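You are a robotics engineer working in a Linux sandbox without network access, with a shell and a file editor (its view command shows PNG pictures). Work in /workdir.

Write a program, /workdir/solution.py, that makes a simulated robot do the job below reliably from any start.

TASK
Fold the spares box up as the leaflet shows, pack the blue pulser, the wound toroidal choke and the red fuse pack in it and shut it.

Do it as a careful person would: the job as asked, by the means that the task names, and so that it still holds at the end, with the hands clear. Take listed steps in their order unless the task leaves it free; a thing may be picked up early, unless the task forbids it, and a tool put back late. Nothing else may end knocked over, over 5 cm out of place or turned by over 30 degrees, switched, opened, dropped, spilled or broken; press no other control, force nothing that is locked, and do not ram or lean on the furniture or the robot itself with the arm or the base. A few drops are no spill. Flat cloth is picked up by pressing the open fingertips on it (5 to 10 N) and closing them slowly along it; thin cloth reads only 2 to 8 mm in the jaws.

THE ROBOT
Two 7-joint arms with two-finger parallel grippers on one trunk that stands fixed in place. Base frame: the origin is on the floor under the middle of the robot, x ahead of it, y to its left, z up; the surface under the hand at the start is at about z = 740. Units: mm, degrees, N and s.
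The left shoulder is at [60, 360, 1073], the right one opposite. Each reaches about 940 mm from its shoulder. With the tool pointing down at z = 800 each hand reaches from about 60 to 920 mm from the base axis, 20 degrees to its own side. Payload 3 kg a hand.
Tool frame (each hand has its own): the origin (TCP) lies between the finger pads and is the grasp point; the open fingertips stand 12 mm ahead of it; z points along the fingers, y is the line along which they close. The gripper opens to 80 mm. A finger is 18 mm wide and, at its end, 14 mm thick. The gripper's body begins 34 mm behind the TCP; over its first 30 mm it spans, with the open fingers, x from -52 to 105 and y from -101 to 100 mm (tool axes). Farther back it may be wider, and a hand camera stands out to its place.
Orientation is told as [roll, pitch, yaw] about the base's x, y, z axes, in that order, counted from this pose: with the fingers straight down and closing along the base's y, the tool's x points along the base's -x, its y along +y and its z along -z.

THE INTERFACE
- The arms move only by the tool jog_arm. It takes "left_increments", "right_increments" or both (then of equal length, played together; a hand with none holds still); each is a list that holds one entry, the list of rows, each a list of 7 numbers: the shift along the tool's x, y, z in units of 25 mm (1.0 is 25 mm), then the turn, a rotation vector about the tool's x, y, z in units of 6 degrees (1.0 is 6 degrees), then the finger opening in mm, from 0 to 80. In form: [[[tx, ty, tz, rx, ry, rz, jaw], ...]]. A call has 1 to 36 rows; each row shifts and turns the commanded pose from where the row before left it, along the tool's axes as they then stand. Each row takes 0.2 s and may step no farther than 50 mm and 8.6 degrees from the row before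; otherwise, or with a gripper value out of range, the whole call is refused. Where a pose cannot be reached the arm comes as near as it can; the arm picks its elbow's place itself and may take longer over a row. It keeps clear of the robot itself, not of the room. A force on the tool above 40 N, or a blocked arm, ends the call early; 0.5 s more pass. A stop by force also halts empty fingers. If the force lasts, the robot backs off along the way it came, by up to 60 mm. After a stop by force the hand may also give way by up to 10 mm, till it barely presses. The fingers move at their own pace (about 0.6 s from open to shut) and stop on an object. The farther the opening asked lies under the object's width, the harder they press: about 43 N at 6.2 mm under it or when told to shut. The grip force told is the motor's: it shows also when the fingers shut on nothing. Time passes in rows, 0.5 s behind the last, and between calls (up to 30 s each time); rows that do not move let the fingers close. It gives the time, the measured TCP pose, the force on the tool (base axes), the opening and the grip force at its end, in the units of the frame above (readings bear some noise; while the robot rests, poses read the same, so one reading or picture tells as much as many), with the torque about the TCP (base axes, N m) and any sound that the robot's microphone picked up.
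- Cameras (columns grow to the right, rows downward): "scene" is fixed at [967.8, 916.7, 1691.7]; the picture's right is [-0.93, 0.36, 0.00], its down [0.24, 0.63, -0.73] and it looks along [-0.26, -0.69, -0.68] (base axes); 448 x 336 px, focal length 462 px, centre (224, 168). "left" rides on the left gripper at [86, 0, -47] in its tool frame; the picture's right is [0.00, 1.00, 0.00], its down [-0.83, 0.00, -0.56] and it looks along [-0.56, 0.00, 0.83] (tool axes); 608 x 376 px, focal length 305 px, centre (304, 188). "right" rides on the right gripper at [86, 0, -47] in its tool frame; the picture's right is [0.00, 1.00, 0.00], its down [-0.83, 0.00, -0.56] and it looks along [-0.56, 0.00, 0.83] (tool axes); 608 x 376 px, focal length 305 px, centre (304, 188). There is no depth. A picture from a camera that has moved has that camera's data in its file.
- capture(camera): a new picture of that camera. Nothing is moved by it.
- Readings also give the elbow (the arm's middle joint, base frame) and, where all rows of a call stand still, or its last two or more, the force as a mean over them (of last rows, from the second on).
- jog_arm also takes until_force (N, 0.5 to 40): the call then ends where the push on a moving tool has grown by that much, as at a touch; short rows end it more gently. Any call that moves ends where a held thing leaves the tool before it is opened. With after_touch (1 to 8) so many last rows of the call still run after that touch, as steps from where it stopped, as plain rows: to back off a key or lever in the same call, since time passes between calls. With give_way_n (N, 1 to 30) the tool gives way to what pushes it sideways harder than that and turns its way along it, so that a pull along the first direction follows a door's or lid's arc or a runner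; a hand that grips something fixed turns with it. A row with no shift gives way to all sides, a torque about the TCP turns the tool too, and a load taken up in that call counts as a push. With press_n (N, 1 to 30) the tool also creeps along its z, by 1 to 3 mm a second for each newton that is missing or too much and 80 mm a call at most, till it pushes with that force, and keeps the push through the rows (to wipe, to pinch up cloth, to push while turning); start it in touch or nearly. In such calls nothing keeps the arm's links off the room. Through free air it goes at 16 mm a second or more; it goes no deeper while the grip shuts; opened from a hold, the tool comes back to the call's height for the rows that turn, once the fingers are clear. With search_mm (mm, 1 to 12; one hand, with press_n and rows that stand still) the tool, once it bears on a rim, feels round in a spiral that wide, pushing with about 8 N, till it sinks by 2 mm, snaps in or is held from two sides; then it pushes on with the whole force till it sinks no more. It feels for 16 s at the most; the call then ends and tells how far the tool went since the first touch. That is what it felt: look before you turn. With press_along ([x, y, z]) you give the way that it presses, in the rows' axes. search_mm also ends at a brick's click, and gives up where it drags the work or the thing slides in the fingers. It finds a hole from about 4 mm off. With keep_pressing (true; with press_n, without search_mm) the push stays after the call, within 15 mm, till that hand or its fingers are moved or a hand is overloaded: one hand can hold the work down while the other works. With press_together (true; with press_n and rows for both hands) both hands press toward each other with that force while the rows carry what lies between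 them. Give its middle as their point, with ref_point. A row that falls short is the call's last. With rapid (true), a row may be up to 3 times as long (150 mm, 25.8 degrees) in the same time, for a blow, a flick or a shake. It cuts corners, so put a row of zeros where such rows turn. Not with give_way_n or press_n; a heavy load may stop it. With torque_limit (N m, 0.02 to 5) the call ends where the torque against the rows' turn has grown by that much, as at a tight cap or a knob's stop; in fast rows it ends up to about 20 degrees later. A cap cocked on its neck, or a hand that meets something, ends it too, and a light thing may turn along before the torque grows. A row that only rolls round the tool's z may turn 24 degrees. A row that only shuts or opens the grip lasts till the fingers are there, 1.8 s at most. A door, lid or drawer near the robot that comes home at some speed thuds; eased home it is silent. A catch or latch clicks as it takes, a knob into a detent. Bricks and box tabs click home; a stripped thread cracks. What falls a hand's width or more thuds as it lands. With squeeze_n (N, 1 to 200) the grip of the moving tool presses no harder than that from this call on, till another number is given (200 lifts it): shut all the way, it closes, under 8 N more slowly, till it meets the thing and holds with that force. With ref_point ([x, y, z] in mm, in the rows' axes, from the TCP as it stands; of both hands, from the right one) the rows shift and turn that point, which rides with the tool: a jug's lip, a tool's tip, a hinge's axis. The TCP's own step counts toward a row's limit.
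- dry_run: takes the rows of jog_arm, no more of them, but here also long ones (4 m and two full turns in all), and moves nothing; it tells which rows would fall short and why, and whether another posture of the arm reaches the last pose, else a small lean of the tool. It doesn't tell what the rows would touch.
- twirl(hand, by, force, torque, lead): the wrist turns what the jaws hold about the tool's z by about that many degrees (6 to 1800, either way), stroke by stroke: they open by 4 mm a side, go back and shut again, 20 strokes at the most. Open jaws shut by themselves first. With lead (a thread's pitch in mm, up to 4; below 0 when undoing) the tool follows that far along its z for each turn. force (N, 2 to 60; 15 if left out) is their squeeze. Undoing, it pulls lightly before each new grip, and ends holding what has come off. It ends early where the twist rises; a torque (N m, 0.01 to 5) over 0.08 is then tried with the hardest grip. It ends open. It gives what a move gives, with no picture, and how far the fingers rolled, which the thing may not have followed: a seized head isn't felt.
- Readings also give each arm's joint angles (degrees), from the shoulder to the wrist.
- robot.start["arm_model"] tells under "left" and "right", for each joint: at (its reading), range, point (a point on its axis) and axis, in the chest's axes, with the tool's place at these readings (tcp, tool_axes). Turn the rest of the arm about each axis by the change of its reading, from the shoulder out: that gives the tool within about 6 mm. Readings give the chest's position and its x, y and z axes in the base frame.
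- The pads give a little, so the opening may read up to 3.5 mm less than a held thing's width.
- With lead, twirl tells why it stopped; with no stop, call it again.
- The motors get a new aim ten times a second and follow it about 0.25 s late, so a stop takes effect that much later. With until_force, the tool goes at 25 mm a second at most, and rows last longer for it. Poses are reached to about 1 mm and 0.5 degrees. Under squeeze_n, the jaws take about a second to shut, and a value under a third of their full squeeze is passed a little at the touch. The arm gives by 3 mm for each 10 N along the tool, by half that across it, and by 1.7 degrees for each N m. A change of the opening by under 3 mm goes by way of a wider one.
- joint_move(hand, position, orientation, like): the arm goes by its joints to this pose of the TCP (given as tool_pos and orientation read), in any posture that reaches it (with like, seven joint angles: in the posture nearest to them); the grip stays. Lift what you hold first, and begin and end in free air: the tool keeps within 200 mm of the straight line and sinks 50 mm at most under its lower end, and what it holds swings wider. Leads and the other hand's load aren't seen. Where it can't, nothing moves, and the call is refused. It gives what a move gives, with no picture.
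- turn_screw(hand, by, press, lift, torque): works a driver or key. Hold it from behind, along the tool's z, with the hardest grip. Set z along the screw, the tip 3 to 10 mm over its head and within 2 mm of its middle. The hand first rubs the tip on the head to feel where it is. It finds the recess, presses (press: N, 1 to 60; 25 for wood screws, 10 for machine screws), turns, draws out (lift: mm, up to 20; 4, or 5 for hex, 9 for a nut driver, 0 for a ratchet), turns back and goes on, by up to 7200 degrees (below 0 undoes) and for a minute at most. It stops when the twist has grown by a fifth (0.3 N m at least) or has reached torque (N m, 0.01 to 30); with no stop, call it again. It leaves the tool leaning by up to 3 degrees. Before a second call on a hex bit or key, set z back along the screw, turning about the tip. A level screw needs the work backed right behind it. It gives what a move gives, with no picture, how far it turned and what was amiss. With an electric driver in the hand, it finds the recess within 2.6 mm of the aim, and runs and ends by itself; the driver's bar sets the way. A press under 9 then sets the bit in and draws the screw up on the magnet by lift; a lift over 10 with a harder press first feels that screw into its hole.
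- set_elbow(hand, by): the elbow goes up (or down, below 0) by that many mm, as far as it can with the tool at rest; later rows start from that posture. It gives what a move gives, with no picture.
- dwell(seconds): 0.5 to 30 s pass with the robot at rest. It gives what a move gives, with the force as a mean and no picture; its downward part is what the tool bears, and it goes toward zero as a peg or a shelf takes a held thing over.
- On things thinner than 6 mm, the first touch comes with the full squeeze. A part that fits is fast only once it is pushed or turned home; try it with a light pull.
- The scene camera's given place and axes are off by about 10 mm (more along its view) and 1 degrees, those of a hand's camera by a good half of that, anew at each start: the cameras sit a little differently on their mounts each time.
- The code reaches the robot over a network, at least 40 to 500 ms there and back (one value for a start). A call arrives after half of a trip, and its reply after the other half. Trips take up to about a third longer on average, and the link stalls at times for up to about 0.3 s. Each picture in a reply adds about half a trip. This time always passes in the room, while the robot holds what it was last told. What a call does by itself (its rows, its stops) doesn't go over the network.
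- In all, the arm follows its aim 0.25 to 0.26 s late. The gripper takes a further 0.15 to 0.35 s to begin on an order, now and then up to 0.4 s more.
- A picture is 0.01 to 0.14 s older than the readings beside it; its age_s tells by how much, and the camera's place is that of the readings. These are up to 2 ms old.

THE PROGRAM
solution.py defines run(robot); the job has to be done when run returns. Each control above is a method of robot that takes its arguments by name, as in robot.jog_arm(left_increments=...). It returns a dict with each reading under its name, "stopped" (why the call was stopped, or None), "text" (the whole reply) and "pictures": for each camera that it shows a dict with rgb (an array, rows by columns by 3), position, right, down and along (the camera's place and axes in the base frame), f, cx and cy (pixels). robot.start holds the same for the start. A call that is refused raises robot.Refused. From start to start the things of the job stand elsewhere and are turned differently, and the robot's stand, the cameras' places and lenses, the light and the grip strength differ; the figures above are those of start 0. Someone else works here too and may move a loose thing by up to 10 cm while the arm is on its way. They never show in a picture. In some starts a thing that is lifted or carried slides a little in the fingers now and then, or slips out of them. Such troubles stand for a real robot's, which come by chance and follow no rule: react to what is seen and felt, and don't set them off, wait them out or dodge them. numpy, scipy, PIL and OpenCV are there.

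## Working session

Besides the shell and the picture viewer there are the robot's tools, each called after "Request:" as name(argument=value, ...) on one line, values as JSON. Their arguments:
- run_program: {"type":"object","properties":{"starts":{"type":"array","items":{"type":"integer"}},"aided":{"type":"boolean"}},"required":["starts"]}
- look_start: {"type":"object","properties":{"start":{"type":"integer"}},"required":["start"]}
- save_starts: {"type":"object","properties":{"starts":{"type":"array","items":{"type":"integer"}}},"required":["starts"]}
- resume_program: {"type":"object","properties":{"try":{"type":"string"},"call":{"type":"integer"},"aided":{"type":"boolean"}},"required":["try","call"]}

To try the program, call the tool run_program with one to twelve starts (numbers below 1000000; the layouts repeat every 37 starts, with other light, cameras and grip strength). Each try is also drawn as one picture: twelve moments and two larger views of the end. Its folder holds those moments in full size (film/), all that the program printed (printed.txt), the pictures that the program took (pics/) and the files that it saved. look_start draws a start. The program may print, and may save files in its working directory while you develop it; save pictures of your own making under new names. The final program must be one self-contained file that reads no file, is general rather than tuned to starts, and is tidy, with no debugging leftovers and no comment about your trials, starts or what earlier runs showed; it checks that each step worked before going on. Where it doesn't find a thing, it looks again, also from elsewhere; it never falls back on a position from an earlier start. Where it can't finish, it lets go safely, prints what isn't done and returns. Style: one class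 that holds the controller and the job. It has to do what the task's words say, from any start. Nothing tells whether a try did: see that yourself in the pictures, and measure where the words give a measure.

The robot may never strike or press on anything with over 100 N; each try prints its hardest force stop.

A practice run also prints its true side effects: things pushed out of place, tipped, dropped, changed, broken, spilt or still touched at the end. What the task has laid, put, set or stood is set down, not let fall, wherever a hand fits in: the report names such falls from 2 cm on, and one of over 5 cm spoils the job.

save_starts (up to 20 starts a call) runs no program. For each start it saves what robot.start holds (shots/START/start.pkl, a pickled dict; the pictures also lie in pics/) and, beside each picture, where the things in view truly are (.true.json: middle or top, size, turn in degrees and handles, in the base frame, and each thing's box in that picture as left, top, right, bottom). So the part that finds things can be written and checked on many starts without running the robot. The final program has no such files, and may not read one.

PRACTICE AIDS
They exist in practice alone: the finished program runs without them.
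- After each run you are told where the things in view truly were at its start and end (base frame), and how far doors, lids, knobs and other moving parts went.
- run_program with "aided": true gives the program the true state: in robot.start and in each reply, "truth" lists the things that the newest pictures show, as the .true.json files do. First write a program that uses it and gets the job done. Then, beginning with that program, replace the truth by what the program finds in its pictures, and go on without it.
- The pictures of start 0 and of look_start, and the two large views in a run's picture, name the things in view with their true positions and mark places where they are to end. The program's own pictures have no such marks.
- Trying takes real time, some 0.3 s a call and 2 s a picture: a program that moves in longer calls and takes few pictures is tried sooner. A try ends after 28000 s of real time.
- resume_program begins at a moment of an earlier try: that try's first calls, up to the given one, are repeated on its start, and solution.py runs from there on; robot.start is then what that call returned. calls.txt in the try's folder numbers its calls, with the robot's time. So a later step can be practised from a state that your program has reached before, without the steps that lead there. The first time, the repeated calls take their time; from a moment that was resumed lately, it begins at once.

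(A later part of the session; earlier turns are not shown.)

View /workdir/pics/a.png

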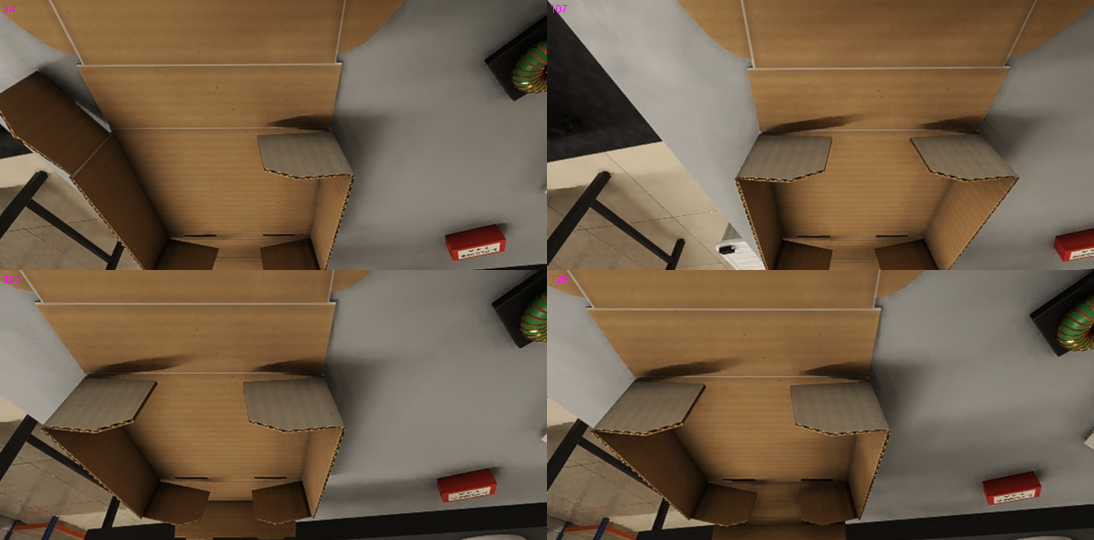

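```bash
cd /workdir && md5sum solution.py && cat src/d_job.py
```

```text
50f1d2d0575cffbca2e3492758548192  solution.py

    # ------------------------------------------------------------------ folding

    def step(self, what, done, action, expected=None, tries=3):
        """Repeats an action, which should leave panels at the expected angles, until the pictures show it done."""
        for _ in range(tries):
            if done():
                return
            try:
                action()
            except InterruptedError as trouble:
                print(f'{what}: {trouble}')
                self.let_go()
            self.rise()
            self.survey(expected or {})
        if not done():
            raise RuntimeError(f'{what} did not work')

    def crowding(self, axis):
        """From 0 to 1, how much room to the side the far arm needs when the hands work along the box's x or y."""
        in_line = self.box_axes[:2, axis] @ unit(self.origin[:2]) * (-1, 1)[axis]
        far_hand = self.lid_hand if in_line > 0 else self.tray_hand
        return np.interp(abs(in_line), {'left': (.85, 1), 'right': (.55, .92)}[far_hand], (0, 1))

    def stagger(self):
        return 15 + 30 * self.crowding(1)

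    def crease(self, panel):
        """Hand, point on the crease, outward azimuth, width and the hand's lean along the crease, to its own side."""
        if panel == 'flap':
            return self.lid_hand, vec(-15, FLAP_Y), 90, FLAP_WIDTH, vec(-14, 0)
        hand, side, az = (self.lid_hand, -1, 180) if 'left' in panel else (self.tray_hand, 1, 0)
        if 'side' in panel:
            x, width, spots, best, sway = SIDE_X, SIDE_WIDTH, range(-50, 51, 5), -side * 30 * self.crowding(0), 0
        else:
            x, width, spots = WING_X, WING_WIDTH, range(190, 236, 5)
            best, sway = (200 + 25 * self.crowding(0), 0) if side < 0 else (200, -12)

        def room(y):
            pose = self.in_base(hand, vec(side * (x + width + 16), y, 0, az, 0, sway, 2 if sway else 30))
            return min(8, self.clearance(hand, pose, self.obstacles())) - abs(y - best) / 20

        return hand, vec(side * x, max(spots, key=room)), az, width, vec(0, sway)

    def lift_edge(self, hand, across, outward, width, angle, crush=0):
        """Catches a flat panel's edge by friction and bends it up, so that a gap stays under it.

        The finger's arc shrinks by crush on the way, which drives the crease down onto the table.
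        """
        for _ in range(3):
            self.skim_table(hand, across(0, 0)['z'])
            depth = self.bear_on(hand, lambda d: across(FINGER + width - d, SKIM), vec(*outward, 0), 6, 13)
            arc = [(width - crush * ramp(a, 8, 40)) * heading(a) for a in (2, 5, 8, 12, *range(17, angle + 1, 7))]
            self.go(hand, *(across(FINGER + out - depth, SKIM + up) for out, up in arc))
            caught = self.force(hand) @ vec(*outward, 1) > 3
            self.origin = self.origin - self.box_axes[:, :2] @ outward * (depth - 3)
            self.go(hand, across(width + 17, 4 + width * sin(angle), n=3), across(width + 17, 7, n=2),
                    across(width + 17, 2.5, n=2))
            if caught:
                return

    def fold_panel(self, panel, bend_to, lean, hold_at, hold_lean):
        """Folds a side, wing or flap by bend_to degrees, from which it springs back by about two fifths."""
        hand, hinge, az, width, sway = self.crease(panel)
        outward, dip = heading(az), FINGER_END * sin(np.linalg.norm(sway))

        def across(distance, z, tilt=0, **more):
            lx, ly = tilt * outward + sway
            return to(*(hinge + outward * distance), z + dip, lx=lx, ly=ly, **more)

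        def under_edge(angle):
            return across(FINGER + (width - 4) * cos(angle), max(2.5, (width - 4) * sin(angle) - 6.5),
                          np.interp(angle, (12, 60), (0, min(lean, 10))))

        def on_face(angle, **more):
            radius, off = .66 * width, CARD / 2 + FINGER * abs(sin(angle + lean))
            return across(radius * cos(angle) + off * sin(angle), radius * sin(angle) - off * cos(angle), lean, **more)

        hold_az = az + (225 if panel == 'flap' else 180)
        (x, y), (lx, ly) = hinge + hold_at, hold_lean * heading(hold_az)
        hold = to(x, min(y, FLAP_Y - 55), az=hold_az, lx=lx, ly=ly, jaw=80 if 'side' in panel else 60)
        now = self.angle[panel]
        first = float(np.clip(now - 15, 12, 60))
        start = across(width - 4, 7) if now < 10 else across(width * cos(now) + 15, under_edge(first)['z'] - dip)
        self.hold_and_reach(hand, dict(start, az=az, jaw=0 if dip else 30), hold)
        if now < 10:  # coming from over the card, the fingers cannot land on a part that lies close by
            self.go(hand, across(width + 15, 7, n=4), across(width + 15, 4, n=2), across(width + 15, SKIM, n=4))
            self.lift_edge(hand, across, outward, width, 38)
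        path = [dict(under_edge(first), n=3)] + [under_edge(a) for a in np.linspace(first, 76, 8)[1:]]
        if bend_to > 90:
            sweep = np.linspace(95, bend_to, 2 + int(bend_to - 95) // 15)
            path += [on_face(a, n=2 if a < 135 else 5) for a in sweep] + [to(n=14)]
            path += [on_face(a) for a in sweep[::-2]] + [across(22, .8 * width, lean, n=2)]
        self.go(hand, *path, across(width + 15, width, n=3))

    def fold_sides(self):
        left, right, y = 'left side', 'right side', 65 * self.crowding(0)
        self.step('raising the first side', lambda: self.angle[left] > 22,
                  lambda: self.fold_panel(left, 76, 10, (112, -y), 14), {left: 38})
        self.step('folding the second side', lambda: self.angle[right] > 72,
                  lambda: self.fold_panel(right, 156, 15, (-115, y), 12),
                  {right: 82, 'right front ear': -25, 'right back ear': -25})
        self.step('folding the first side', lambda: self.angle[left] > 72,
                  lambda: self.fold_panel(left, 156, 20, (128, -y), 5),
                  {left: 82, 'left front ear': -20, 'left back ear': -20})

    def fold_ear(self, ear, side, end):
        """Swings an ear inward with the pad of the outer finger; low at first, lest the side lean in."""
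        hand, jaw, bend_to = self.lid_hand if end > 0 else self.tray_hand, 32, 154

        def at(angle, z):
            off = CARD / 2 + 7 * abs(cos(angle)) + FINGER * abs(sin(angle))
            return to(side * (SIDE_X - 40 * sin(angle) + off * cos(angle) - 7 - jaw / 2),
                      end * (EAR_Y + 40 * cos(angle) + off * sin(angle)), z)

        hold = to(end * min(self.stagger(), 35), -end * 115, az=-end * 90, lx=0, ly=-end * 18, jaw=70)
        gap = 7 + SIDE_WIDTH * max(0, cos(self.angle[PANELS[ear][0]]))
        start = dict(at(min(-20, self.angle[ear]), 11), az=end * 90, lx=0, ly=end * 12, jaw=jaw + 2 * gap)
        self.hold_and_reach(hand, start, hold)
        self.go(hand, to(jaw=jaw, n=2), *(at(a, 11) for a in (-15, 0, 15, 30, 45)), at(60, 14), at(75, 18), at(90, 20),
                *(at(a, 20) for a in np.linspace(102, bend_to, 5)), to(n=18),
                *(at(a, 24) for a in np.linspace(bend_to - 15, 45, 5)))

    def fold_ears(self):
        for end, name in ((-1, 'front'), (1, 'back')):
            for side, ear in ((-1, f'left {name} ear'), (1, f'right {name} ear')):
                self.step(f'folding a {name} ear', lambda: self.angle[ear] > 73,
                          lambda: self.fold_ear(ear, side, end), {ear: 85})

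    def back_hold(self):
        return to(-self.stagger(), 114, az=90, lx=0, ly=20, jaw=50)

    def curl_front(self):
        """Creases the inner wall and stands it up. A push down on its edge keeps the narrow wall top flat."""
        hand, width = self.tray_hand, 46

        def across(distance, z, **more):
            return to(0, -INNER_Y - distance, z, **more)

        def on_edge(angle):
            overlap = np.interp(angle, (25, 90), (5, 18))
            return across(FINGER - 4 + width * cos(angle), max(2.5, 2 + width * sin(angle) - overlap))

        def on_face(angle):
            return across(*(vec(FINGER, 3) + 27 * heading(angle) + CARD / 2 * heading(angle - 90)), n=2)

        now = self.front_slope()
        first = float(np.clip(now - 20, 12, 50))
        start = across(width + 15, SKIM if now < 12 else on_edge(first)['z'], az=-90, lx=0, ly=0, jaw=12)
        self.hold_and_reach(hand, start, self.back_hold(), press=25)
        if now < 12:
            self.lift_edge(hand, across, vec(0, -1), width, 66, crush=5)
        self.go(hand, dict(on_edge(first), n=3), *(on_edge(a) for a in np.linspace(first, 90, 10)[1:]),
                *(on_face(a) for a in (115, 132, 149)), to(n=8), across(2, 32, n=2), across(28, 55, n=2))

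    def front_slope(self):
        return sum(self.angle[panel] for panel in FRONT)

    def raise_front(self):
        hand, room = self.tray_hand, self.crowding(1)

        def at(angle):
            return to(y=-WALL_Y - 50 * cos(angle) + 20 * sin(angle / 9), z=22 + 49 * sin(angle), ly=angle / 9)

        self.hold_and_reach(hand, to(20 * room, -135, 22, az=0, lx=10 * room, ly=0, jaw=60), self.back_hold())
        self.go(hand, to(y=-130, jaw=0, n=6), *(at(a) for a in np.linspace(10, 88, 9)), to(n=10),
                to(y=-105, jaw=70, ly=0, n=4), to(y=-115, z=110, n=2))

    def roll_front(self):
        """Stands the front wall up, rolls the inner wall down over the ears and presses its tabs into the slots."""
        hand, x = self.tray_hand, max(0, self.stagger() - 22)

        def pad(y, z, jaw=60, n=2):
            """Places the end of the inner finger's pad. As the jaws narrow, the outer finger stands the wall up."""
            return to(x, *vec(y, z) - jaw / 2 * heading(16), ly=-16, jaw=jaw, n=n)

        on_back_ears = to(0, EAR_Y + 2, az=90, lx=0, ly=20, jaw=80)
        self.hold_and_reach(hand, dict(pad(-155, 57, 20), az=0, lx=0), on_back_ears, height=48, press=12)
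        self.go(self.lid_hand, to(y=EAR_Y - 1, z=42, jaw=61, n=5))
        self.go(hand, pad(-124, 58, n=3), pad(-103, 65), pad(-70, 66, n=3), pad(-58, 55),
                pad(-56, 53, 48), pad(-54, 51, 38), pad(-53, 49, 29, 3), pad(-52, 18, 29, 7))
        told = self.go(hand, to(y=-73, z=13, jaw=0, n=3), to(n=2))
        told += self.go(hand, to(y=-EAR_Y, z=11, ly=-8, n=4))
        told += self.go(hand, to(y=-EAR_Y, z=10, ly=0, n=4))
        self.go(self.lid_hand, to(y=84, z=56, n=2), to(-20, 115, 80, n=2))
        # The palm presses. In a slack grip that bears on the outside, the tabs can find their slots.
        for depth in (7, 9, 11):
            told += self.go(hand, to(z=3, n=3))
            told += self.go(hand, to(y=2 - EAR_Y, n=3), to(y=6 - EAR_Y, z=-depth, n=6), to(n=4), squeeze_n=2)
            told += self.go(hand, to(z=2, n=3), to(y=-EAR_Y, n=2), squeeze_n=200)
            if 'click' in told:
                break
        self.go(hand, to(z=9, n=2), to(jaw=70, n=4))
        if 'click' in told:  # a last press on its top sets the double wall square
            self.go(hand, to(z=62, n=3), to(jaw=0, n=5), to(y=1 - EAR_Y, z=55, n=2))
            self.bear_on(hand, lambda depth: to(z=52 - depth), vec(0, 0, 1), 11, 32)

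    def fold_front(self):
        def edge_height():
            return self.outlines(self.angle)['inner wall'][1, 2] - TABLE

        self.step('lifting the inner wall', lambda: self.front_slope() > 55,
                  self.curl_front, dict(zip(FRONT, (0, 15, 58))))
        self.step('raising the front wall', lambda: edge_height() > 68,
                  self.raise_front, dict(zip(FRONT, (41, 12, 38))))
        self.step('locking the inner wall', lambda: self.front_slope() > 255,
                  self.roll_front, dict(zip(FRONT, (89, 85, 95))))

    def slide_needed(self, lid_places, tray_places, most, height):
        """The slide along y that brings these places (x, y, az, lx, ly) in easy reach.

        The hands need room from that height up, and the box had best end no farther than most from its first place.
        """
        slid, obstacles = self.box_axes[:, 1] @ (self.origin - self.first_origin), self.obstacles()

        def drawbacks(slide):
            poses = [(hand, self.in_base(hand, vec(x, y + slide, 0, *turn, 30)))
                     for hand, places in ((self.lid_hand, lid_places), (self.tray_hand, tray_places))
                     for x, y, *turn in places]
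            stretches = [self.stretch(hand, pose) for hand, pose in poses]
            room = min(10, *(self.clearance(hand, self.backed(pose, height), obstacles) for hand, pose in poses))
            astray = max(most, slid + slide) - min(0, slide) / 2
            return max(ARM_SPAN, *stretches), astray - 2 * room, -min(ARM_CRAMPED, *stretches), abs(slide)

        best = min(np.arange(-260, 240, 5.), key=drawbacks)
        return best if abs(best) > 18 or drawbacks(0)[0] > ARM_SPAN + 5 else 0

    def slide_blank(self, distance):
        """Draws the flat blank along its length with the fingertips. A hand that pushes leans, lest it dig in."""
        y, lean = (-20, 15) if distance > 0 else (-115, 0)
        places = self.station({self.lid_hand: to(-50, y + 250, az=90, lx=0, ly=0, jaw=60),
                               self.tray_hand: to(45, y, az=-90, lx=0, ly=lean, jaw=60)})
        self.move({hand: [dict(place, z=14), to(z=7, n=3), to(z=.5 + FINGER * sin(place['ly']), n=3),
                          to(y=place['y'] + distance, n=int(abs(distance) / 8) + 2), to(z=14, n=3)]
                   for hand, place in places.items()})
        self.origin = self.origin + self.box_axes[:, 1] * distance * .8

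    def slide_tray(self, distance):
        """Draws the box along its own length by its front wall."""
        hand, grip, rows = self.tray_hand, to(0, -EAR_Y, az=0, lx=0, ly=0, jaw=50), int(abs(distance) / 20) + 2
        aside = to(-65 - self.stagger(), 130 + max(distance, 0), az=90, lx=0, ly=0, jaw=50)
        self.station({hand: grip, self.lid_hand: aside})
        self.go(hand, dict(grip, z=22, n=5), to(jaw=0, n=5), to(y=distance - EAR_Y, n=rows), to(n=2), to(jaw=50, n=4))
        self.origin = self.origin + self.box_axes[:, 1] * distance

    def bring_in_reach(self, slide, *needs):
        self.step('sliding the box into reach', lambda: not self.slide_needed(*needs),
                  lambda: slide(self.slide_needed(*needs)))

    def raise_lid(self):
        """Folds the back wall: one hand holds a side down while the other swings the lid up by its flap.

        That opens the flap's crease, so the flap is bent over again on the way back.
        """
        hand, holder, room = self.lid_hand, self.tray_hand, self.crowding(0)
        top, top_lean = 96 - 12 * room, 30 - 16 * room
        hold_lean = 16 + 12 * room + self.crowding(1) * (-14 if self.lid_is_far() else 7)
        now = max(0, self.angle['back wall'] + .75 * self.angle['lid'] - 2)

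        def at(angle, lean, **more):
            radius = FLAP_Y - WALL_Y + 2 * ramp(angle, 25, top)
            tip = vec(WALL_Y, CARD / 2) + radius * heading(angle) + 19 * heading(90 + lean)
< truncated lines 265-291 >
... wing', 11, (-124, 22 * room))):
            self.step('folding a wing', lambda: self.angle[wing] > 87,
                      lambda: self.fold_panel(wing, 178, lean, hold_at, lean), {wing: 95})
        self.fold_flap()
        self.bring_in_reach(self.slide_tray, [(-35, 283, 180, 0, 0), (-25, 290, 90, 0, 12)],
                            [(25, -120, -90, 0, -18)], 15, 30)

    def fold_tray(self):
        lid_places = [(-145, 0, 180, 0, 0), (90, 107, 90, 0, 12), (-90, 107, 90, 0, 12)]
        tray_places = [(145, 0, 0, 0, 0), (-90, -107, -90, 0, -12), (90, -107, -90, 0, -12), (0, -165, 0, 0, -15)]
        self.bring_in_reach(self.slide_blank, lid_places, tray_places, 40, HIGH_Z)
        self.fold_sides()
        self.fold_ears()
        self.fold_front()

    # ------------------------------------------------------------------ packing

    def obstacles(self, part=None, back_wall=None):
        """Points on the other parts, on the leaflet and, with its back wall at that angle, on the box."""
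        outlines = [rectangle(centre, yaw, size, TABLE + size[2])
                    for name, (centre, yaw, size) in self.parts.items() if name != part]
        if back_wall is not None:
            outlines += self.outlines(dict(self.angle, **{'back wall': back_wall})).values()
        outlines += list(np.linspace(self.leaflet[:2], self.leaflet[:1:-1], 12))
        return np.concatenate([along_outline(outline, 15)[0] for outline in outlines])

    def clearance(self, hand, pose, points):
        """The least gap between these points and the hand or forearm. Shut jaws are taken to hold a part."""
        axes, span = self.tool_axes(pose), pose[6] / 2 + FINGER_END
        fingers = ((-FINGER, FINGER), (-span, span), (4, 46)) if pose[6] else ((-32, 32), (-42, 42), (-4, 46))
        boxes = np.array(HAND_BOXES + [fingers])
        outside = abs(((points - pose[:3]) @ axes * (1, 1, -1))[:, None] - boxes.mean(2)) - np.ptp(boxes, axis=2) / 2
        gap = (np.linalg.norm(np.maximum(outside, 0), axis=2) + np.minimum(outside.max(2), 0)).min()
        wrist = self.wrist(hand, pose)
        forearm = unit(SHOULDER[hand] - wrist)
        nearest = wrist + np.outer(np.clip((points - wrist) @ forearm, -50, 400), forearm)
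        to_own_shoulder = (np.linalg.norm((vec(wrist, pose[:3]) - SHOULDER[hand])[:, :2], axis=1) - (0, 70)).min()
        return min(gap, np.linalg.norm(points - nearest, axis=1).min() - 70, (to_own_shoulder - 250) / 3)

    def cheapest(self, options, points, room):
        """Of options (cost, hand, poses), the best once a lack of room around the poses is added to the cost."""
        best = np.inf, None, None
        for cost, hand, poses in sorted(options, key=lambda option: option[0]):
            total = cost
            for pose in poses:
                if total < best[0]:
                    total = max(total, cost + 3 * (room - self.clearance(hand, pose, points)))
            if total < best[0]:
                best = total, hand, poses
        return best

    def plan_grasp(self, part, back_wall):
        """The least awkward grasp as (cost, hand, pose). A far part is taken with the wrist leaning back."""
        centre, yaw, size = self.parts[part]
        options = []
        for hand, turn in itertools.product(HANDS, range(0, 360, 15)):
            skew, az = abs(wrap(4 * turn)) / 4, wrap(yaw + turn, MID_AZIMUTH[hand])
            jaw, twist = min(80, size[0] * abs(sin(turn)) + size[1] * abs(cos(turn)) + 20), abs(az - MID_AZIMUTH[hand])
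            for lean, short in ((0, 0), (-10, 0), (10, 0), (20, 0), (30, 0), (40, 0), (42, 10), (45, 21)):
                tip = centre + vec(*-short * heading(az), max(4, 2 + FINGER * abs(sin(lean)), size[2] - 30))
                pose = vec(*tip, az, *-lean * heading(az), jaw)
                if self.stretch(hand, pose) < ARM_SPAN + 5 and max(twist, abs(self.roll(hand, pose) - MID_ROLL)) < 150:
                    cost = .6 * abs(lean) + .7 * skew + short + twist / 40
                    cost += 30 * sum(abs(pose - tried)[:4].max() < 10 for tried in self.tried_grasps)
                    cost += (hand == 'left') * (8 + max(0, -centre[1]) / 5)
                    lift = [shifted(pose, (0, 0, up)) for up in (0, 50, 100)]
                    options.append((cost, hand, lift + [self.backed(pose, HOVER)]))
        if not options:
            raise RuntimeError(f'the {part} is out of reach')
        cost, hand, poses = self.cheapest(options, self.obstacles(part, back_wall), 10)
        return cost, hand, poses[0]

    def plan_carry(self, part, back_wall, hand, grasp, x, y, az):
        """A low way from a grasp to over a place, as (cost, poses). The hand comes upright on the way."""
        start, options = self.in_box(grasp), []
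        low = 84 + np.hypot(*start[4:6]) / 2
        if abs(self.resolve(hand, to(az=az))[3] - MID_AZIMUTH[hand]) > 150:
            az += 180
        for z, turn, (share_x, share_y), out in itertools.product(
                (low, 130, 200), (0, -40, 40, -80, 80), ((.5, .5), (0, .7), (0, .2), (.7, 0)), (0, -30, 30, 70)):
            via = start[:2] + (vec(x, y) - start[:2]) * (share_x, share_y) + (out * np.sign(start[0]), 0)
            pose, poses = vec(*grasp[:2], TABLE + z, *grasp[3:6], 0), []
            midway = to(*via, az=start[3] + turn, lx=start[4] / 2, ly=start[5] / 2)
            for waypoint in (midway, to(x, y, lx=0, ly=0), to(az=az)):
                poses += self.interpolate(hand, [waypoint], pose)
                pose = poses[-1]
            strain = max(0, *(self.stretch(hand, pose) - ARM_SPAN - 5 for pose in poses))
            options.append(((z - low) / 4 + len(poses) / 8 + abs(out) / 30 + 20 * strain, hand, poses))
        return self.cheapest(options, self.obstacles(part, back_wall), 12)[::2]

    def park(self, hand):
        """Takes a hand away from the other one, then up and out to its own side."""
        back, out = (PARKING[hand] - self.origin) @ self.box_axes
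        if np.linalg.norm(self.in_box(self.aim[hand])[:3] - out) > 30:
            aside = to(y=min(0, self.place(hand)[1])) if hand == self.tray_hand else to()
            self.travel(hand, self.upward(hand), aside, to(*back[:2], lx=0, ly=0), to(*back), to(*out))

    def backed(self, pose, rise):
        """The pose drawn back along the tool until it is that much higher."""
        axis = self.tool_axes(pose)[:, 2]
        return shifted(pose, axis * rise / axis[2])

    def hover(self, hand, pose):
        """Takes one hand to a pose by a high way, with the other out of its way."""
        way = []
        self.park(self.other(hand))
        if np.linalg.norm((pose - self.aim[hand])[[0, 1, 3]]) > 25:
            way = [self.within_reach(hand, dict(self.waypoint(end), z=HIGH_Z)) for end in (self.aim[hand], pose)]
        self.travel(hand, *way, dict(self.waypoint(pose), n=3))

    def pick(self, part):
        """Grips a part, after a look from close by. Returns the hand and its pose."""
        _, hand, grasp = self.plan_grasp(part, self.angle['back wall'])
        for _ in range(4):
            self.hover(hand, self.backed(grasp, HOVER))
            self.locate(part, hand)
            _, hand, grasp = self.plan_grasp(part, self.angle['back wall'])
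            if np.linalg.norm((self.backed(grasp, HOVER) - self.aim[hand])[[0, 1, 3]]) < 20:
                break
        self.tried_grasps.append(grasp)
        self.hover(hand, self.backed(grasp, HOVER))
        self.go(hand, dict(self.waypoint(self.backed(grasp, 32)), n=2), resumes=0)
        self.jog({hand: self.interpolate(hand, [dict(self.waypoint(grasp), n=4)])}, until_force=5)
        if self.aim[hand][2] > grasp[2] + 1:
            raise InterruptedError('the fingers came down on something')
        self.go(hand, to(jaw=0, n=4), resumes=0)
        if not min(self.parts[part][2][:2]) - 7 < self.reading[hand + '_width'] < grasp[6] - 5:
            raise InterruptedError('the grasp missed')
        self.carrier, self.tried_grasps = hand, []
        return hand, grasp

    def transfer(self, part, x, y, az, floor):
        """Carries a part to a place and sets it down with a light grip, in which it can settle flat."""
        hand, grasp = self.pick(part)
        width = self.reading[hand + '_width']
        _, poses = self.plan_carry(part, self.angle['back wall'], hand, grasp, x, y, az)
        way = [self.waypoint(pose) for pose in poses]
        self.travel(hand, to(z=way[0]['z'], n=3), *way, to(z=floor + 12 + np.hypot(*grasp[4:6]) / 2, n=3))
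        self.parts[part] = self.origin + self.box_axes @ (x, y, floor), *self.parts[part][1:]
        self.go(hand, to(n=2), to(z=floor + 3.5, n=5), squeeze_n=8, resumes=0)
        self.carrier = None
        self.go(hand, to(jaw=min(80, width + 10), n=4), to(z=75, n=4), squeeze_n=200)
        self.locate(part, hand)

    def let_go(self):
        """Opens the hands, after lowering a part that is held until it touches down."""
        for hand in HANDS:
            jaw = max(70, self.aim[hand][6])
            if hand == self.carrier and self.reading[hand + '_width'] > 15:
                self.jog({hand: self.interpolate(hand, [to(z=5, n=12)])}, until_force=3)
                jaw = min(80, self.reading[hand + '_width'] + 16)
            self.jog({hand: self.interpolate(hand, [to(jaw=jaw, n=4)])}, squeeze_n=200)
        self.carrier = None

    def barred_by_lid(self, part):
        def cost(back_wall):
            grasp_cost, hand, grasp = self.plan_grasp(part, back_wall)
            return grasp_cost + self.plan_carry(part, back_wall, hand, grasp, *PLACES[part])[0]

        return cost(42) > cost(self.angle['back wall']) + 18

    def fetch(self, part):
        """Brings a part beside the box; toward the leaflet, since the table may end on the other side."""
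        side = np.sign(self.box_axes[:, 0] @ (self.leaflet.mean(0) - self.origin))
        others = [centre for name, (centre, _, _) in self.parts.items() if name != part]

        def room(y):
            spot = self.origin + self.box_axes @ (side * 124, y, 0)
            return min([np.linalg.norm(spot - other) for other in others] + [90]) - abs(y - 30) / 10

        self.transfer(part, side * 124, max(range(-40, 71, 10), key=room), 90 + 90 * side, 0)

    def packed(self, part):
        """Whether a part lies about in its place, out of the way of the lid, its flap and its wings."""
        centre, yaw, size = self.parts[part]
        corners = ((rectangle(centre, yaw, size, TABLE) - self.origin) @ self.box_axes)[:, :2]
        clear = size[2] < 48 and abs(corners[:, 0]).max() < 72 and corners[:, 1].min() > -65
        return clear and np.linalg.norm(corners.mean(0) - PLACES[part][:2]) < 20

    def pack(self):
        for part in PARTS.keys() - self.parts.keys():
            self.seek(part)
        for part in PARTS:
            self.step(f'fetching the {part}', lambda: not self.barred_by_lid(part), lambda: self.fetch(part), tries=5)
        self.step('folding the back wall', lambda: self.lid_slope() > 14, self.raise_lid, dict(zip(BACK, (24, 0, 66))))
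        for part in 2 * list(PARTS):  # the second round puts back a part that a later one has pushed aside
            self.step(f'packing the {part}', lambda: self.packed(part),
                      lambda: self.transfer(part, *PLACES[part], CARD), tries=5)

    # ------------------------------------------------------------------ shutting

    def shut_lid(self):
        """One hand swings the lid over; the other keeps the box from sliding and then tucks the flap in."""
        pusher, tucker, x = self.lid_hand, self.tray_hand, 26
        rest = min(self.lid_slope(), 35)
        wall_rises = (rest, 98) if self.angle['lid'] < 18 else (70, 155)  # a creased lid draws the wall up later

        def on_lid(slope, **more):
            wall = np.interp(slope, wall_rises, (rest, 90))
            lean = np.interp(slope, (28, 55, 130, 158, 170, 178), (12, 22, 22, 31, 31, 22))
            along, overlap = max(slope, 90 - lean), np.interp(slope, (55, 90), (20, 42))
            corner = vec(WALL_Y, CARD / 2) + (TOP_Y - WALL_Y) * heading(wall) + (FLAP_Y - TOP_Y) * heading(slope)
            off = CARD / 2 + FINGER * abs(sin(along + lean))
            return to(-x, *corner - overlap * heading(along) + off * heading(along - 90), ly=lean, **more)

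        def tuck(y, z, n=3):
            return to(x, y - FINGER * cos(18), z - FINGER * sin(18), n=n)

        start, to_shoulder = on_lid(rest - 3), unit(((SHOULDER[tucker] - self.origin) @ self.box_axes)[:2] - (x, -100))
        sway = 22 * to_shoulder[0] * max(0, -to_shoulder[1])  # leaning straight toward the shoulder keeps the elbow in
        start['y'] += 12 + FLAP_WIDTH * cos(rest + 50)
        self.station({pusher: dict(start, az=90, lx=0, jaw=40),
                      tucker: dict(tuck(-100, 30), az=-90, lx=0, ly=0, jaw=0)})
        self.move({pusher: [dict(start, n=6)], tucker: [tuck(-100, 110), dict(tuck(-100, 75), lx=sway, ly=-18)]})
        self.untwist(tucker)
        self.go(tucker, tuck(-100, 30), tuck(-82, 30))
        self.go(pusher, *(on_lid(a) for a in np.linspace(rest - 3, 130, 21)))
        self.go(tucker, tuck(-118, 30), tuck(-118, 70))
        self.go(pusher, *(on_lid(a) for a in np.linspace(135, 158, 6)))
        for reach in (-62, -55, -49):
            self.go(tucker, tuck(reach, 69, 8))
            self.move({pusher: [on_lid(166, n=5), to(n=2)], tucker: [tuck(reach, 66, 5)]})
            if self.force(pusher)[2] < 10:
                break
            self.go(pusher, on_lid(158, n=2))
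        self.move({pusher: [on_lid(170, n=4)], tucker: [tuck(-69, 65, 4)]})
        self.go(tucker, tuck(-100, 66))
        self.go(pusher, on_lid(176, n=3), on_lid(181, n=4), to(n=10))
        self.move({pusher: [to(z=75, n=3), to(y=130, z=150, ly=8, n=5)], tucker: [to(n=5), to(y=-85, z=130, n=3)]})
        self.travel(tucker, to(y=-70, lx=0, ly=0, n=9))

    def lid_slope(self):
        return self.angle['back wall'] + self.angle['lid']

    def is_shut(self):
        return self.lid_slope() > 173 and self.angle['back wall'] > 78

    def shut(self):
        self.step('shutting the lid', self.is_shut, self.shut_lid, dict(zip(BACK, (89, 92, 87))))

    # ------------------------------------------------------------------ the job

    def run(self):
        to_do = {'finding the things': self.find_all, 'folding the tray': self.fold_tray,
                 'folding the lid': self.fold_lid, 'packing the parts': self.pack, 'shutting the box': self.shut}
        try:
            for name, stage in list(to_do.items()):
                stage()
                del to_do[name]
        except (RuntimeError, InterruptedError, self.robot.Refused) as trouble:
            print(f'Stopped, since {trouble}. Not done: {", ".join(to_do)}.')
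            with contextlib.suppress(InterruptedError, self.robot.Refused):
                self.let_go()
                self.rise()
```

```bash
cd /workdir && sed -n 262,295p src/d_job.py; cat src/a_head.py
```

```text
            tip = vec(WALL_Y, CARD / 2) + radius * heading(angle) + 19 * heading(90 + lean)
            return to(-46, *tip, lx=0, ly=-lean, **more)

        self.station({hand: dict(at(now, 0), y=at(now, 0)['y'] + 8, az=180, jaw=60),
                      holder: to(SIDE_X, -51, az=-90, lx=0, ly=-hold_lean, jaw=40)})
        self.move({hand: [to(z=at(now, 0)['z'], n=5), at(now, 0, jaw=0, n=6)],
                   holder: [to(z=33, n=5), to(jaw=0, n=6), to(z=26, n=3)]})
        self.free_z = 200.0
        swing = [at(a, top_lean * ramp(a, 25, top)) for a in np.linspace(now + 6, top, 19)]
        with contextlib.suppress(InterruptedError):  # a swing that is cut short still has to be eased back
            self.go(hand, *swing, to(n=17), resumes=1)
        pose = self.place(hand)
        back = [at(*stage) for stage in np.linspace((azimuth(pose[1:3] - (WALL_Y, 0)) - 9, -pose[5]), (14, 47), 17)]
        self.go(hand, *back, to(n=11), *back[:-6:-1], at(34, 36, n=3), at(30, 12, n=6),
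                to(jaw=60, n=4), to(z=self.free_z, n=3))
        self.go(holder, to(z=33, n=2), to(jaw=40, n=3))

    def fold_flap(self):
        self.step('folding the flap', lambda: self.angle['flap'] > 52,
                  lambda: self.fold_panel('flap', 112, 15, (53, -103), 11), {'flap': 64})

    def fold_lid(self):
        self.bring_in_reach(self.slide_tray, [(-134, 200, 180, 0, 0), (-15, 332, 90, -14, 0)],
                            [(134, 200, 0, 0, -12), (47, 192, 0, 16, 0), (0, -EAR_Y, 0, 0, 0)], -70, 0)
        self.fold_flap()
        room = self.crowding(0)
        for wing, lean, hold_at in (('left wing', 11 + 5 * room, (124, -8 - 25 * room)),
                                    ('right wing', 11, (-124, 22 * room))):
            self.step('folding a wing', lambda: self.angle[wing] > 87,
                      lambda: self.fold_panel(wing, 178, lean, hold_at, lean), {wing: 95})
        self.fold_flap()
        self.bring_in_reach(self.slide_tray, [(-35, 283, 180, 0, 0), (-25, 290, 90, 0, 12)],
                            [(25, -120, -90, 0, -18)], 15, 30)

"""Folds the spares box up, packs the three parts into it and shuts it.

The job is planned in the box frame: its origin lies on the table under the middle of the box's
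floor, y points to the lid and z up. The "lid hand" works from the +y and -x sides and the "tray
hand" from the -y and +x sides; x is mirrored where that keeps the arms from crossing.

A hand's pose is [x, y, z, az, lx, ly, jaw]: the point between the fingertips, the azimuth of its
camera, the lean of its wrist toward x and y, and the opening. Units are mm, degrees and N.
"""
import contextlib
import itertools
import re

import cv2
import numpy as np
from scipy.optimize import differential_evolution
from scipy.spatial.transform import Rotation

HANDS = ('left', 'right')
CAMERAS = (*HANDS, 'scene')
BACKDROP, INNER_FACE, OUTER_FACE = range(3)
FINGER_ROW = 284  # the fingers fill a hand's picture from here down
GOOD_FIT, POOR_FIT = .66, .55  # shares of the box's edges that the pictures bear out
CAMERA_SPREAD = (5, 5, 5, .7, .7, .7, 2.5)
POSE = ('x', 'y', 'z', 'az', 'lx', 'ly', 'jaw')
CALL_ROWS = 36
TABLE = 740.0
SHOULDER = {'left': np.array([60., 360, 1073]), 'right': np.array([60., -360, 1073])}
MID_ROLL = -45.0  # the middle of the last joint's range
MID_AZIMUTH = {'left': 97., 'right': 263.}  # a camera's azimuth at that roll, with the hand over the box
ARM_CRAMPED, ARM_SPAN = 275.0, 708.0  # from shoulder to wrist, nearly folded and nearly stretched
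HIGH_Z = 260.0  # fingertips at this height keep the gripper above the leaflet
PARKING = {'left': ((430, 340, 1040), (440, 430, 1040)), 'right': ((470, -170, 1030), (530, -260, 1250))}
HOVER = 76.0  # height over a grasp from which the last look is taken
FINGER = 9.0  # half a finger's width
FINGER_END = 14.0  # a fingertip's thickness
SKIM = 0.9  # height at which a fingertip meets the edge of flat card

# The blank's creases, and the widths of the panels beyond them.
SIDE_X, SIDE_WIDTH = 81.5, 48.3
WING_X, WING_WIDTH = 77.0, 39.5
FLAP_Y, FLAP_WIDTH = 275.2, 39.8
EAR_Y, WALL_Y, TOP_Y, INNER_Y = 75.7, 79.1, 127.2, 133.8
CARD = 3.0

# Each panel's parent, outward azimuth and outline from its crease on. Only the half at +x is given.
HALF_BLANK = {
    'floor': (None, 90, [(SIDE_X, -WALL_Y), (SIDE_X, WALL_Y)]),
    'front wall': ('floor', -90, [(83, -WALL_Y), (83, -TOP_Y)]),
    'wall top': ('front wall', -90, [(78.5, -TOP_Y), (78.5, -INNER_Y)]),
    'inner wall': ('wall top', -90, [(78.5, -INNER_Y), (75.5, -180)]),
    'back wall': ('floor', 90, [(SIDE_X, WALL_Y), (SIDE_X, TOP_Y)]),
    'lid': ('back wall', 90, [(WING_X, TOP_Y), (WING_X, FLAP_Y)]),
    'flap': ('lid', 90, [(72, FLAP_Y), (61, 315)]),
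    '{} side': ('floor', 0, [(SIDE_X, -EAR_Y), (129.8, -EAR_Y), (129.8, EAR_Y), (SIDE_X, EAR_Y)]),
    '{} front ear': ('{} side', -90, [(84.7, -EAR_Y), (84.7, -135), (118, -135), (127.8, -116), (127.8, -EAR_Y)]),
    '{} back ear': ('{} side', 90, [(84.7, EAR_Y), (84.7, 131), (118, 131), (127.8, 112), (127.8, EAR_Y)]),
    '{} wing': ('lid', 0, [(WING_X, 132), (92, 137), (105, 152), (116.5, 174), (116.5, 254), (WING_X, 270)]),
}

FRONT, BACK = ('front wall', 'wall top', 'inner wall'), ('back wall', 'lid', 'flap')

# The angles at which a panel may come to rest.
RANGES = {'floor': (0, 0), 'side': (0, 115), 'front ear': (-45, 115), 'back ear': (-45, 115),
          'front wall': (0, 93), 'wall top': (0, 95), 'inner wall': (0, 125),
          'back wall': (0, 92), 'lid': (-5, 120), 'wing': (0, 125), 'flap': (0, 110)}

# Size of each part, and its place in the box with the camera's azimuth there.
PULSER, CHOKE, FUSES = 'blue pulser', 'wound toroidal choke', 'red fuse pack'
PARTS = {PULSER: (46, 55, 21), CHOKE: (42, 42, 20), FUSES: (52, 30, 20)}
PLACES = {PULSER: (20, -25, -90), CHOKE: (26, 41, -90), FUSES: (-39, 12, 180)}

# The ways in which a part can lie, as rotation vectors.
FLAT = (0, 0, 0)
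ON_A_SIDE = [(90, 0, 0), (0, 90, 0)]
TIPPED = {PULSER: ON_A_SIDE, CHOKE: [(104, 0, 0), (-104, 0, 0), (180, 0, 0)], FUSES: ON_A_SIDE}

# The leaflet's printed face, from the middle of its foot; it leans back toward +y.
LEAFLET = np.array([(-210, 0, 0), (210, 0, 0), (210, 134, 265), (-210, 134, 265)], float)

# The gripper's body, its camera and the wrist: spans in the tool's x and y and in height over the fingertips.
HAND_BOXES = [((-27, 27), (-100, 100), (46, 115)),
              ((-52, 105), (-25, 25), (52, 100)),
              ((-52, 52), (-52, 52), (115, 280))]


def vec(*values):
    return np.array(values, float)


def unit(v):
    return v / np.linalg.norm(v)


def cos(degrees):
    return np.cos(np.radians(degrees))


def sin(degrees):
    return np.sin(np.radians(degrees))


def heading(degrees):
    return vec(cos(degrees), sin(degrees))


def azimuth(v):
    return np.degrees(np.arctan2(v[1], v[0]))


def wrap(angle, middle=0.0):
    return (angle - middle + 180) % 360 - 180 + middle


def ramp(value, nought, one):
    return np.clip((value - nought) / (one - nought), 0, 1)


def sample(image, pixels):
    return cv2.remap(image.astype(np.float32, copy=False), pixels.astype(np.float32), None, cv2.INTER_LINEAR,
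                     borderMode=cv2.BORDER_REPLICATE)


def rotation(rotvec):
    return cv2.Rodrigues(np.radians(np.asarray(rotvec, float)))[0]


def along_outline(corners, spacing):
    """Points along a closed outline, and the outline's direction at each."""
    points, directions = [], []
    for start, end in zip(corners, np.roll(corners, -1, 0)):
        count = int(np.linalg.norm(end - start) / spacing) + 1
        points += [start + (end - start) * (i + .5) / count for i in range(count)]
        directions += [unit(end - start)] * count
    return np.array(points), np.array(directions)


def rectangle(centre, yaw, size, z):
    corners = np.array([(-1, -1, 0), (1, -1, 0), (1, 1, 0), (-1, 1, 0)]) * size / 2
    return corners @ rotation((0, 0, yaw)).T + (*centre[:2], z)


def whole_blank():
    """Each panel's parent, a point on its crease, the crease's direction and the outline in the card's middle plane."""
    panels = {}
    for name, (parent, az, half) in HALF_BLANK.items():
        for word, side in (('left', -1), ('right', 1)):
            corners = half if '{}' in name else half + [(-x, y) for x, y in half[::-1]]
            outline = np.array([(side * x, y, CARD / 2) for x, y in corners])
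            crease = vec(sin(az), -side * cos(az), 0)
            panels[name.format(word)] = parent and parent.format(word), outline[0], crease, outline
    return panels


def edge_samples(outline):
    """Pairs of close points along the edges of both faces."""
    points, directions = along_outline(outline, 7)
    pairs = np.stack([points, points + directions], 1)
    return np.concatenate([pairs + (0, 0, side * CARD / 2) for side in (-1, 1)])


PANELS = whole_blank()
ANGLE_LIMITS = np.array([RANGES[re.sub('left |right ', '', name)] for name in PANELS], float)
EDGE_SAMPLES = {name: edge_samples(panel[3]) for name, panel in PANELS.items()}
CHOKE_RING = np.array([(*radius * heading(az), z) for radius, z in ((16, -2), (18, 2), (16, 6), (12, 8))
                       for az in range(0, 360, 20)])


def lowest(cost, bounds, guess, effort):
    guess = np.clip(guess, bounds[:, 0] + 1e-6, bounds[:, 1] - 1e-6)
    return differential_evolution(cost, bounds, x0=guess, popsize=7, maxiter=effort, tol=0, polish=False, seed=0).x


def prepared(camera, picture):
    """A picture, cut off above the fingers, with the colour maps that the fits use."""
    rgb = picture['rgb'][:FINGER_ROW if camera in HANDS else None]
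    red, green, blue = np.moveaxis(np.log(cv2.GaussianBlur(rgb.astype(np.float32), (0, 0), .9) + 6), 2, 0)
    warmth, tint = red - blue, green - (red + blue) / 2
    greyish = (abs(warmth) < .3) & (abs(tint) < .1)
    if greyish.any():
        warmth, tint = warmth - np.percentile(warmth[greyish], 25), tint - np.median(tint[greyish])
    brown = ramp(warmth, .25, .42) * ramp(tint, -.08, -.02) * ramp(tint, .28, .2)
    colours = {PULSER: warmth < -.4, CHOKE: tint > .11 + abs(warmth - .1) / 14, FUSES: (tint < -.2) & (warmth > .35)}
    step = 9 if camera in HANDS else 5
    grid = np.mgrid[4:rgb.shape[1]:step, 4:rgb.shape[0]:step].reshape(2, -1).T
    return dict(picture, camera=camera, position=vec(*picture['position']),
                axes=np.column_stack([picture[key] for key in ('right', 'down', 'along')]),
                light=green, warmth=warmth, grid=grid, brown=cv2.blur(brown, (5, 5))[grid[:, 1], grid[:, 0]],
                black=(green < np.median(green) - 1.1) & (abs(warmth) < .35), colours=colours)


def coloured_points(part, tilt, eye):
    """Points whose hull is what an eye sees of a part's colour, both from the part's middle.

    The pulser's ends are black. So is the choke's base, which counts when it may hide the ring.
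    """
    signs, half = np.array(list(itertools.product((-1, 1), repeat=3))), vec(*PARTS[part]) / 2
    if part == CHOKE:
        return CHOKE_RING if tilt == FLAT else np.r_[CHOKE_RING, signs * (21, 21, 2.5) - (0, 0, 7.5)]
    if part == PULSER:
        return signs[(signs * eye > (half[0] + np.linalg.norm(eye) / 9, np.inf, 0)).any(1)] * (half - (0, 1.5, 0))
    return signs * half


def shifted(pose, shift):
    return vec(*pose[:3] + shift, *pose[3:])


def to(x=None, y=None, z=None, **more):
    """A waypoint in the box frame; what it leaves out stays as it is. n is its least number of rows."""
    return {key: value for key, value in dict(x=x, y=y, z=z, **more).items() if value is not None}
```

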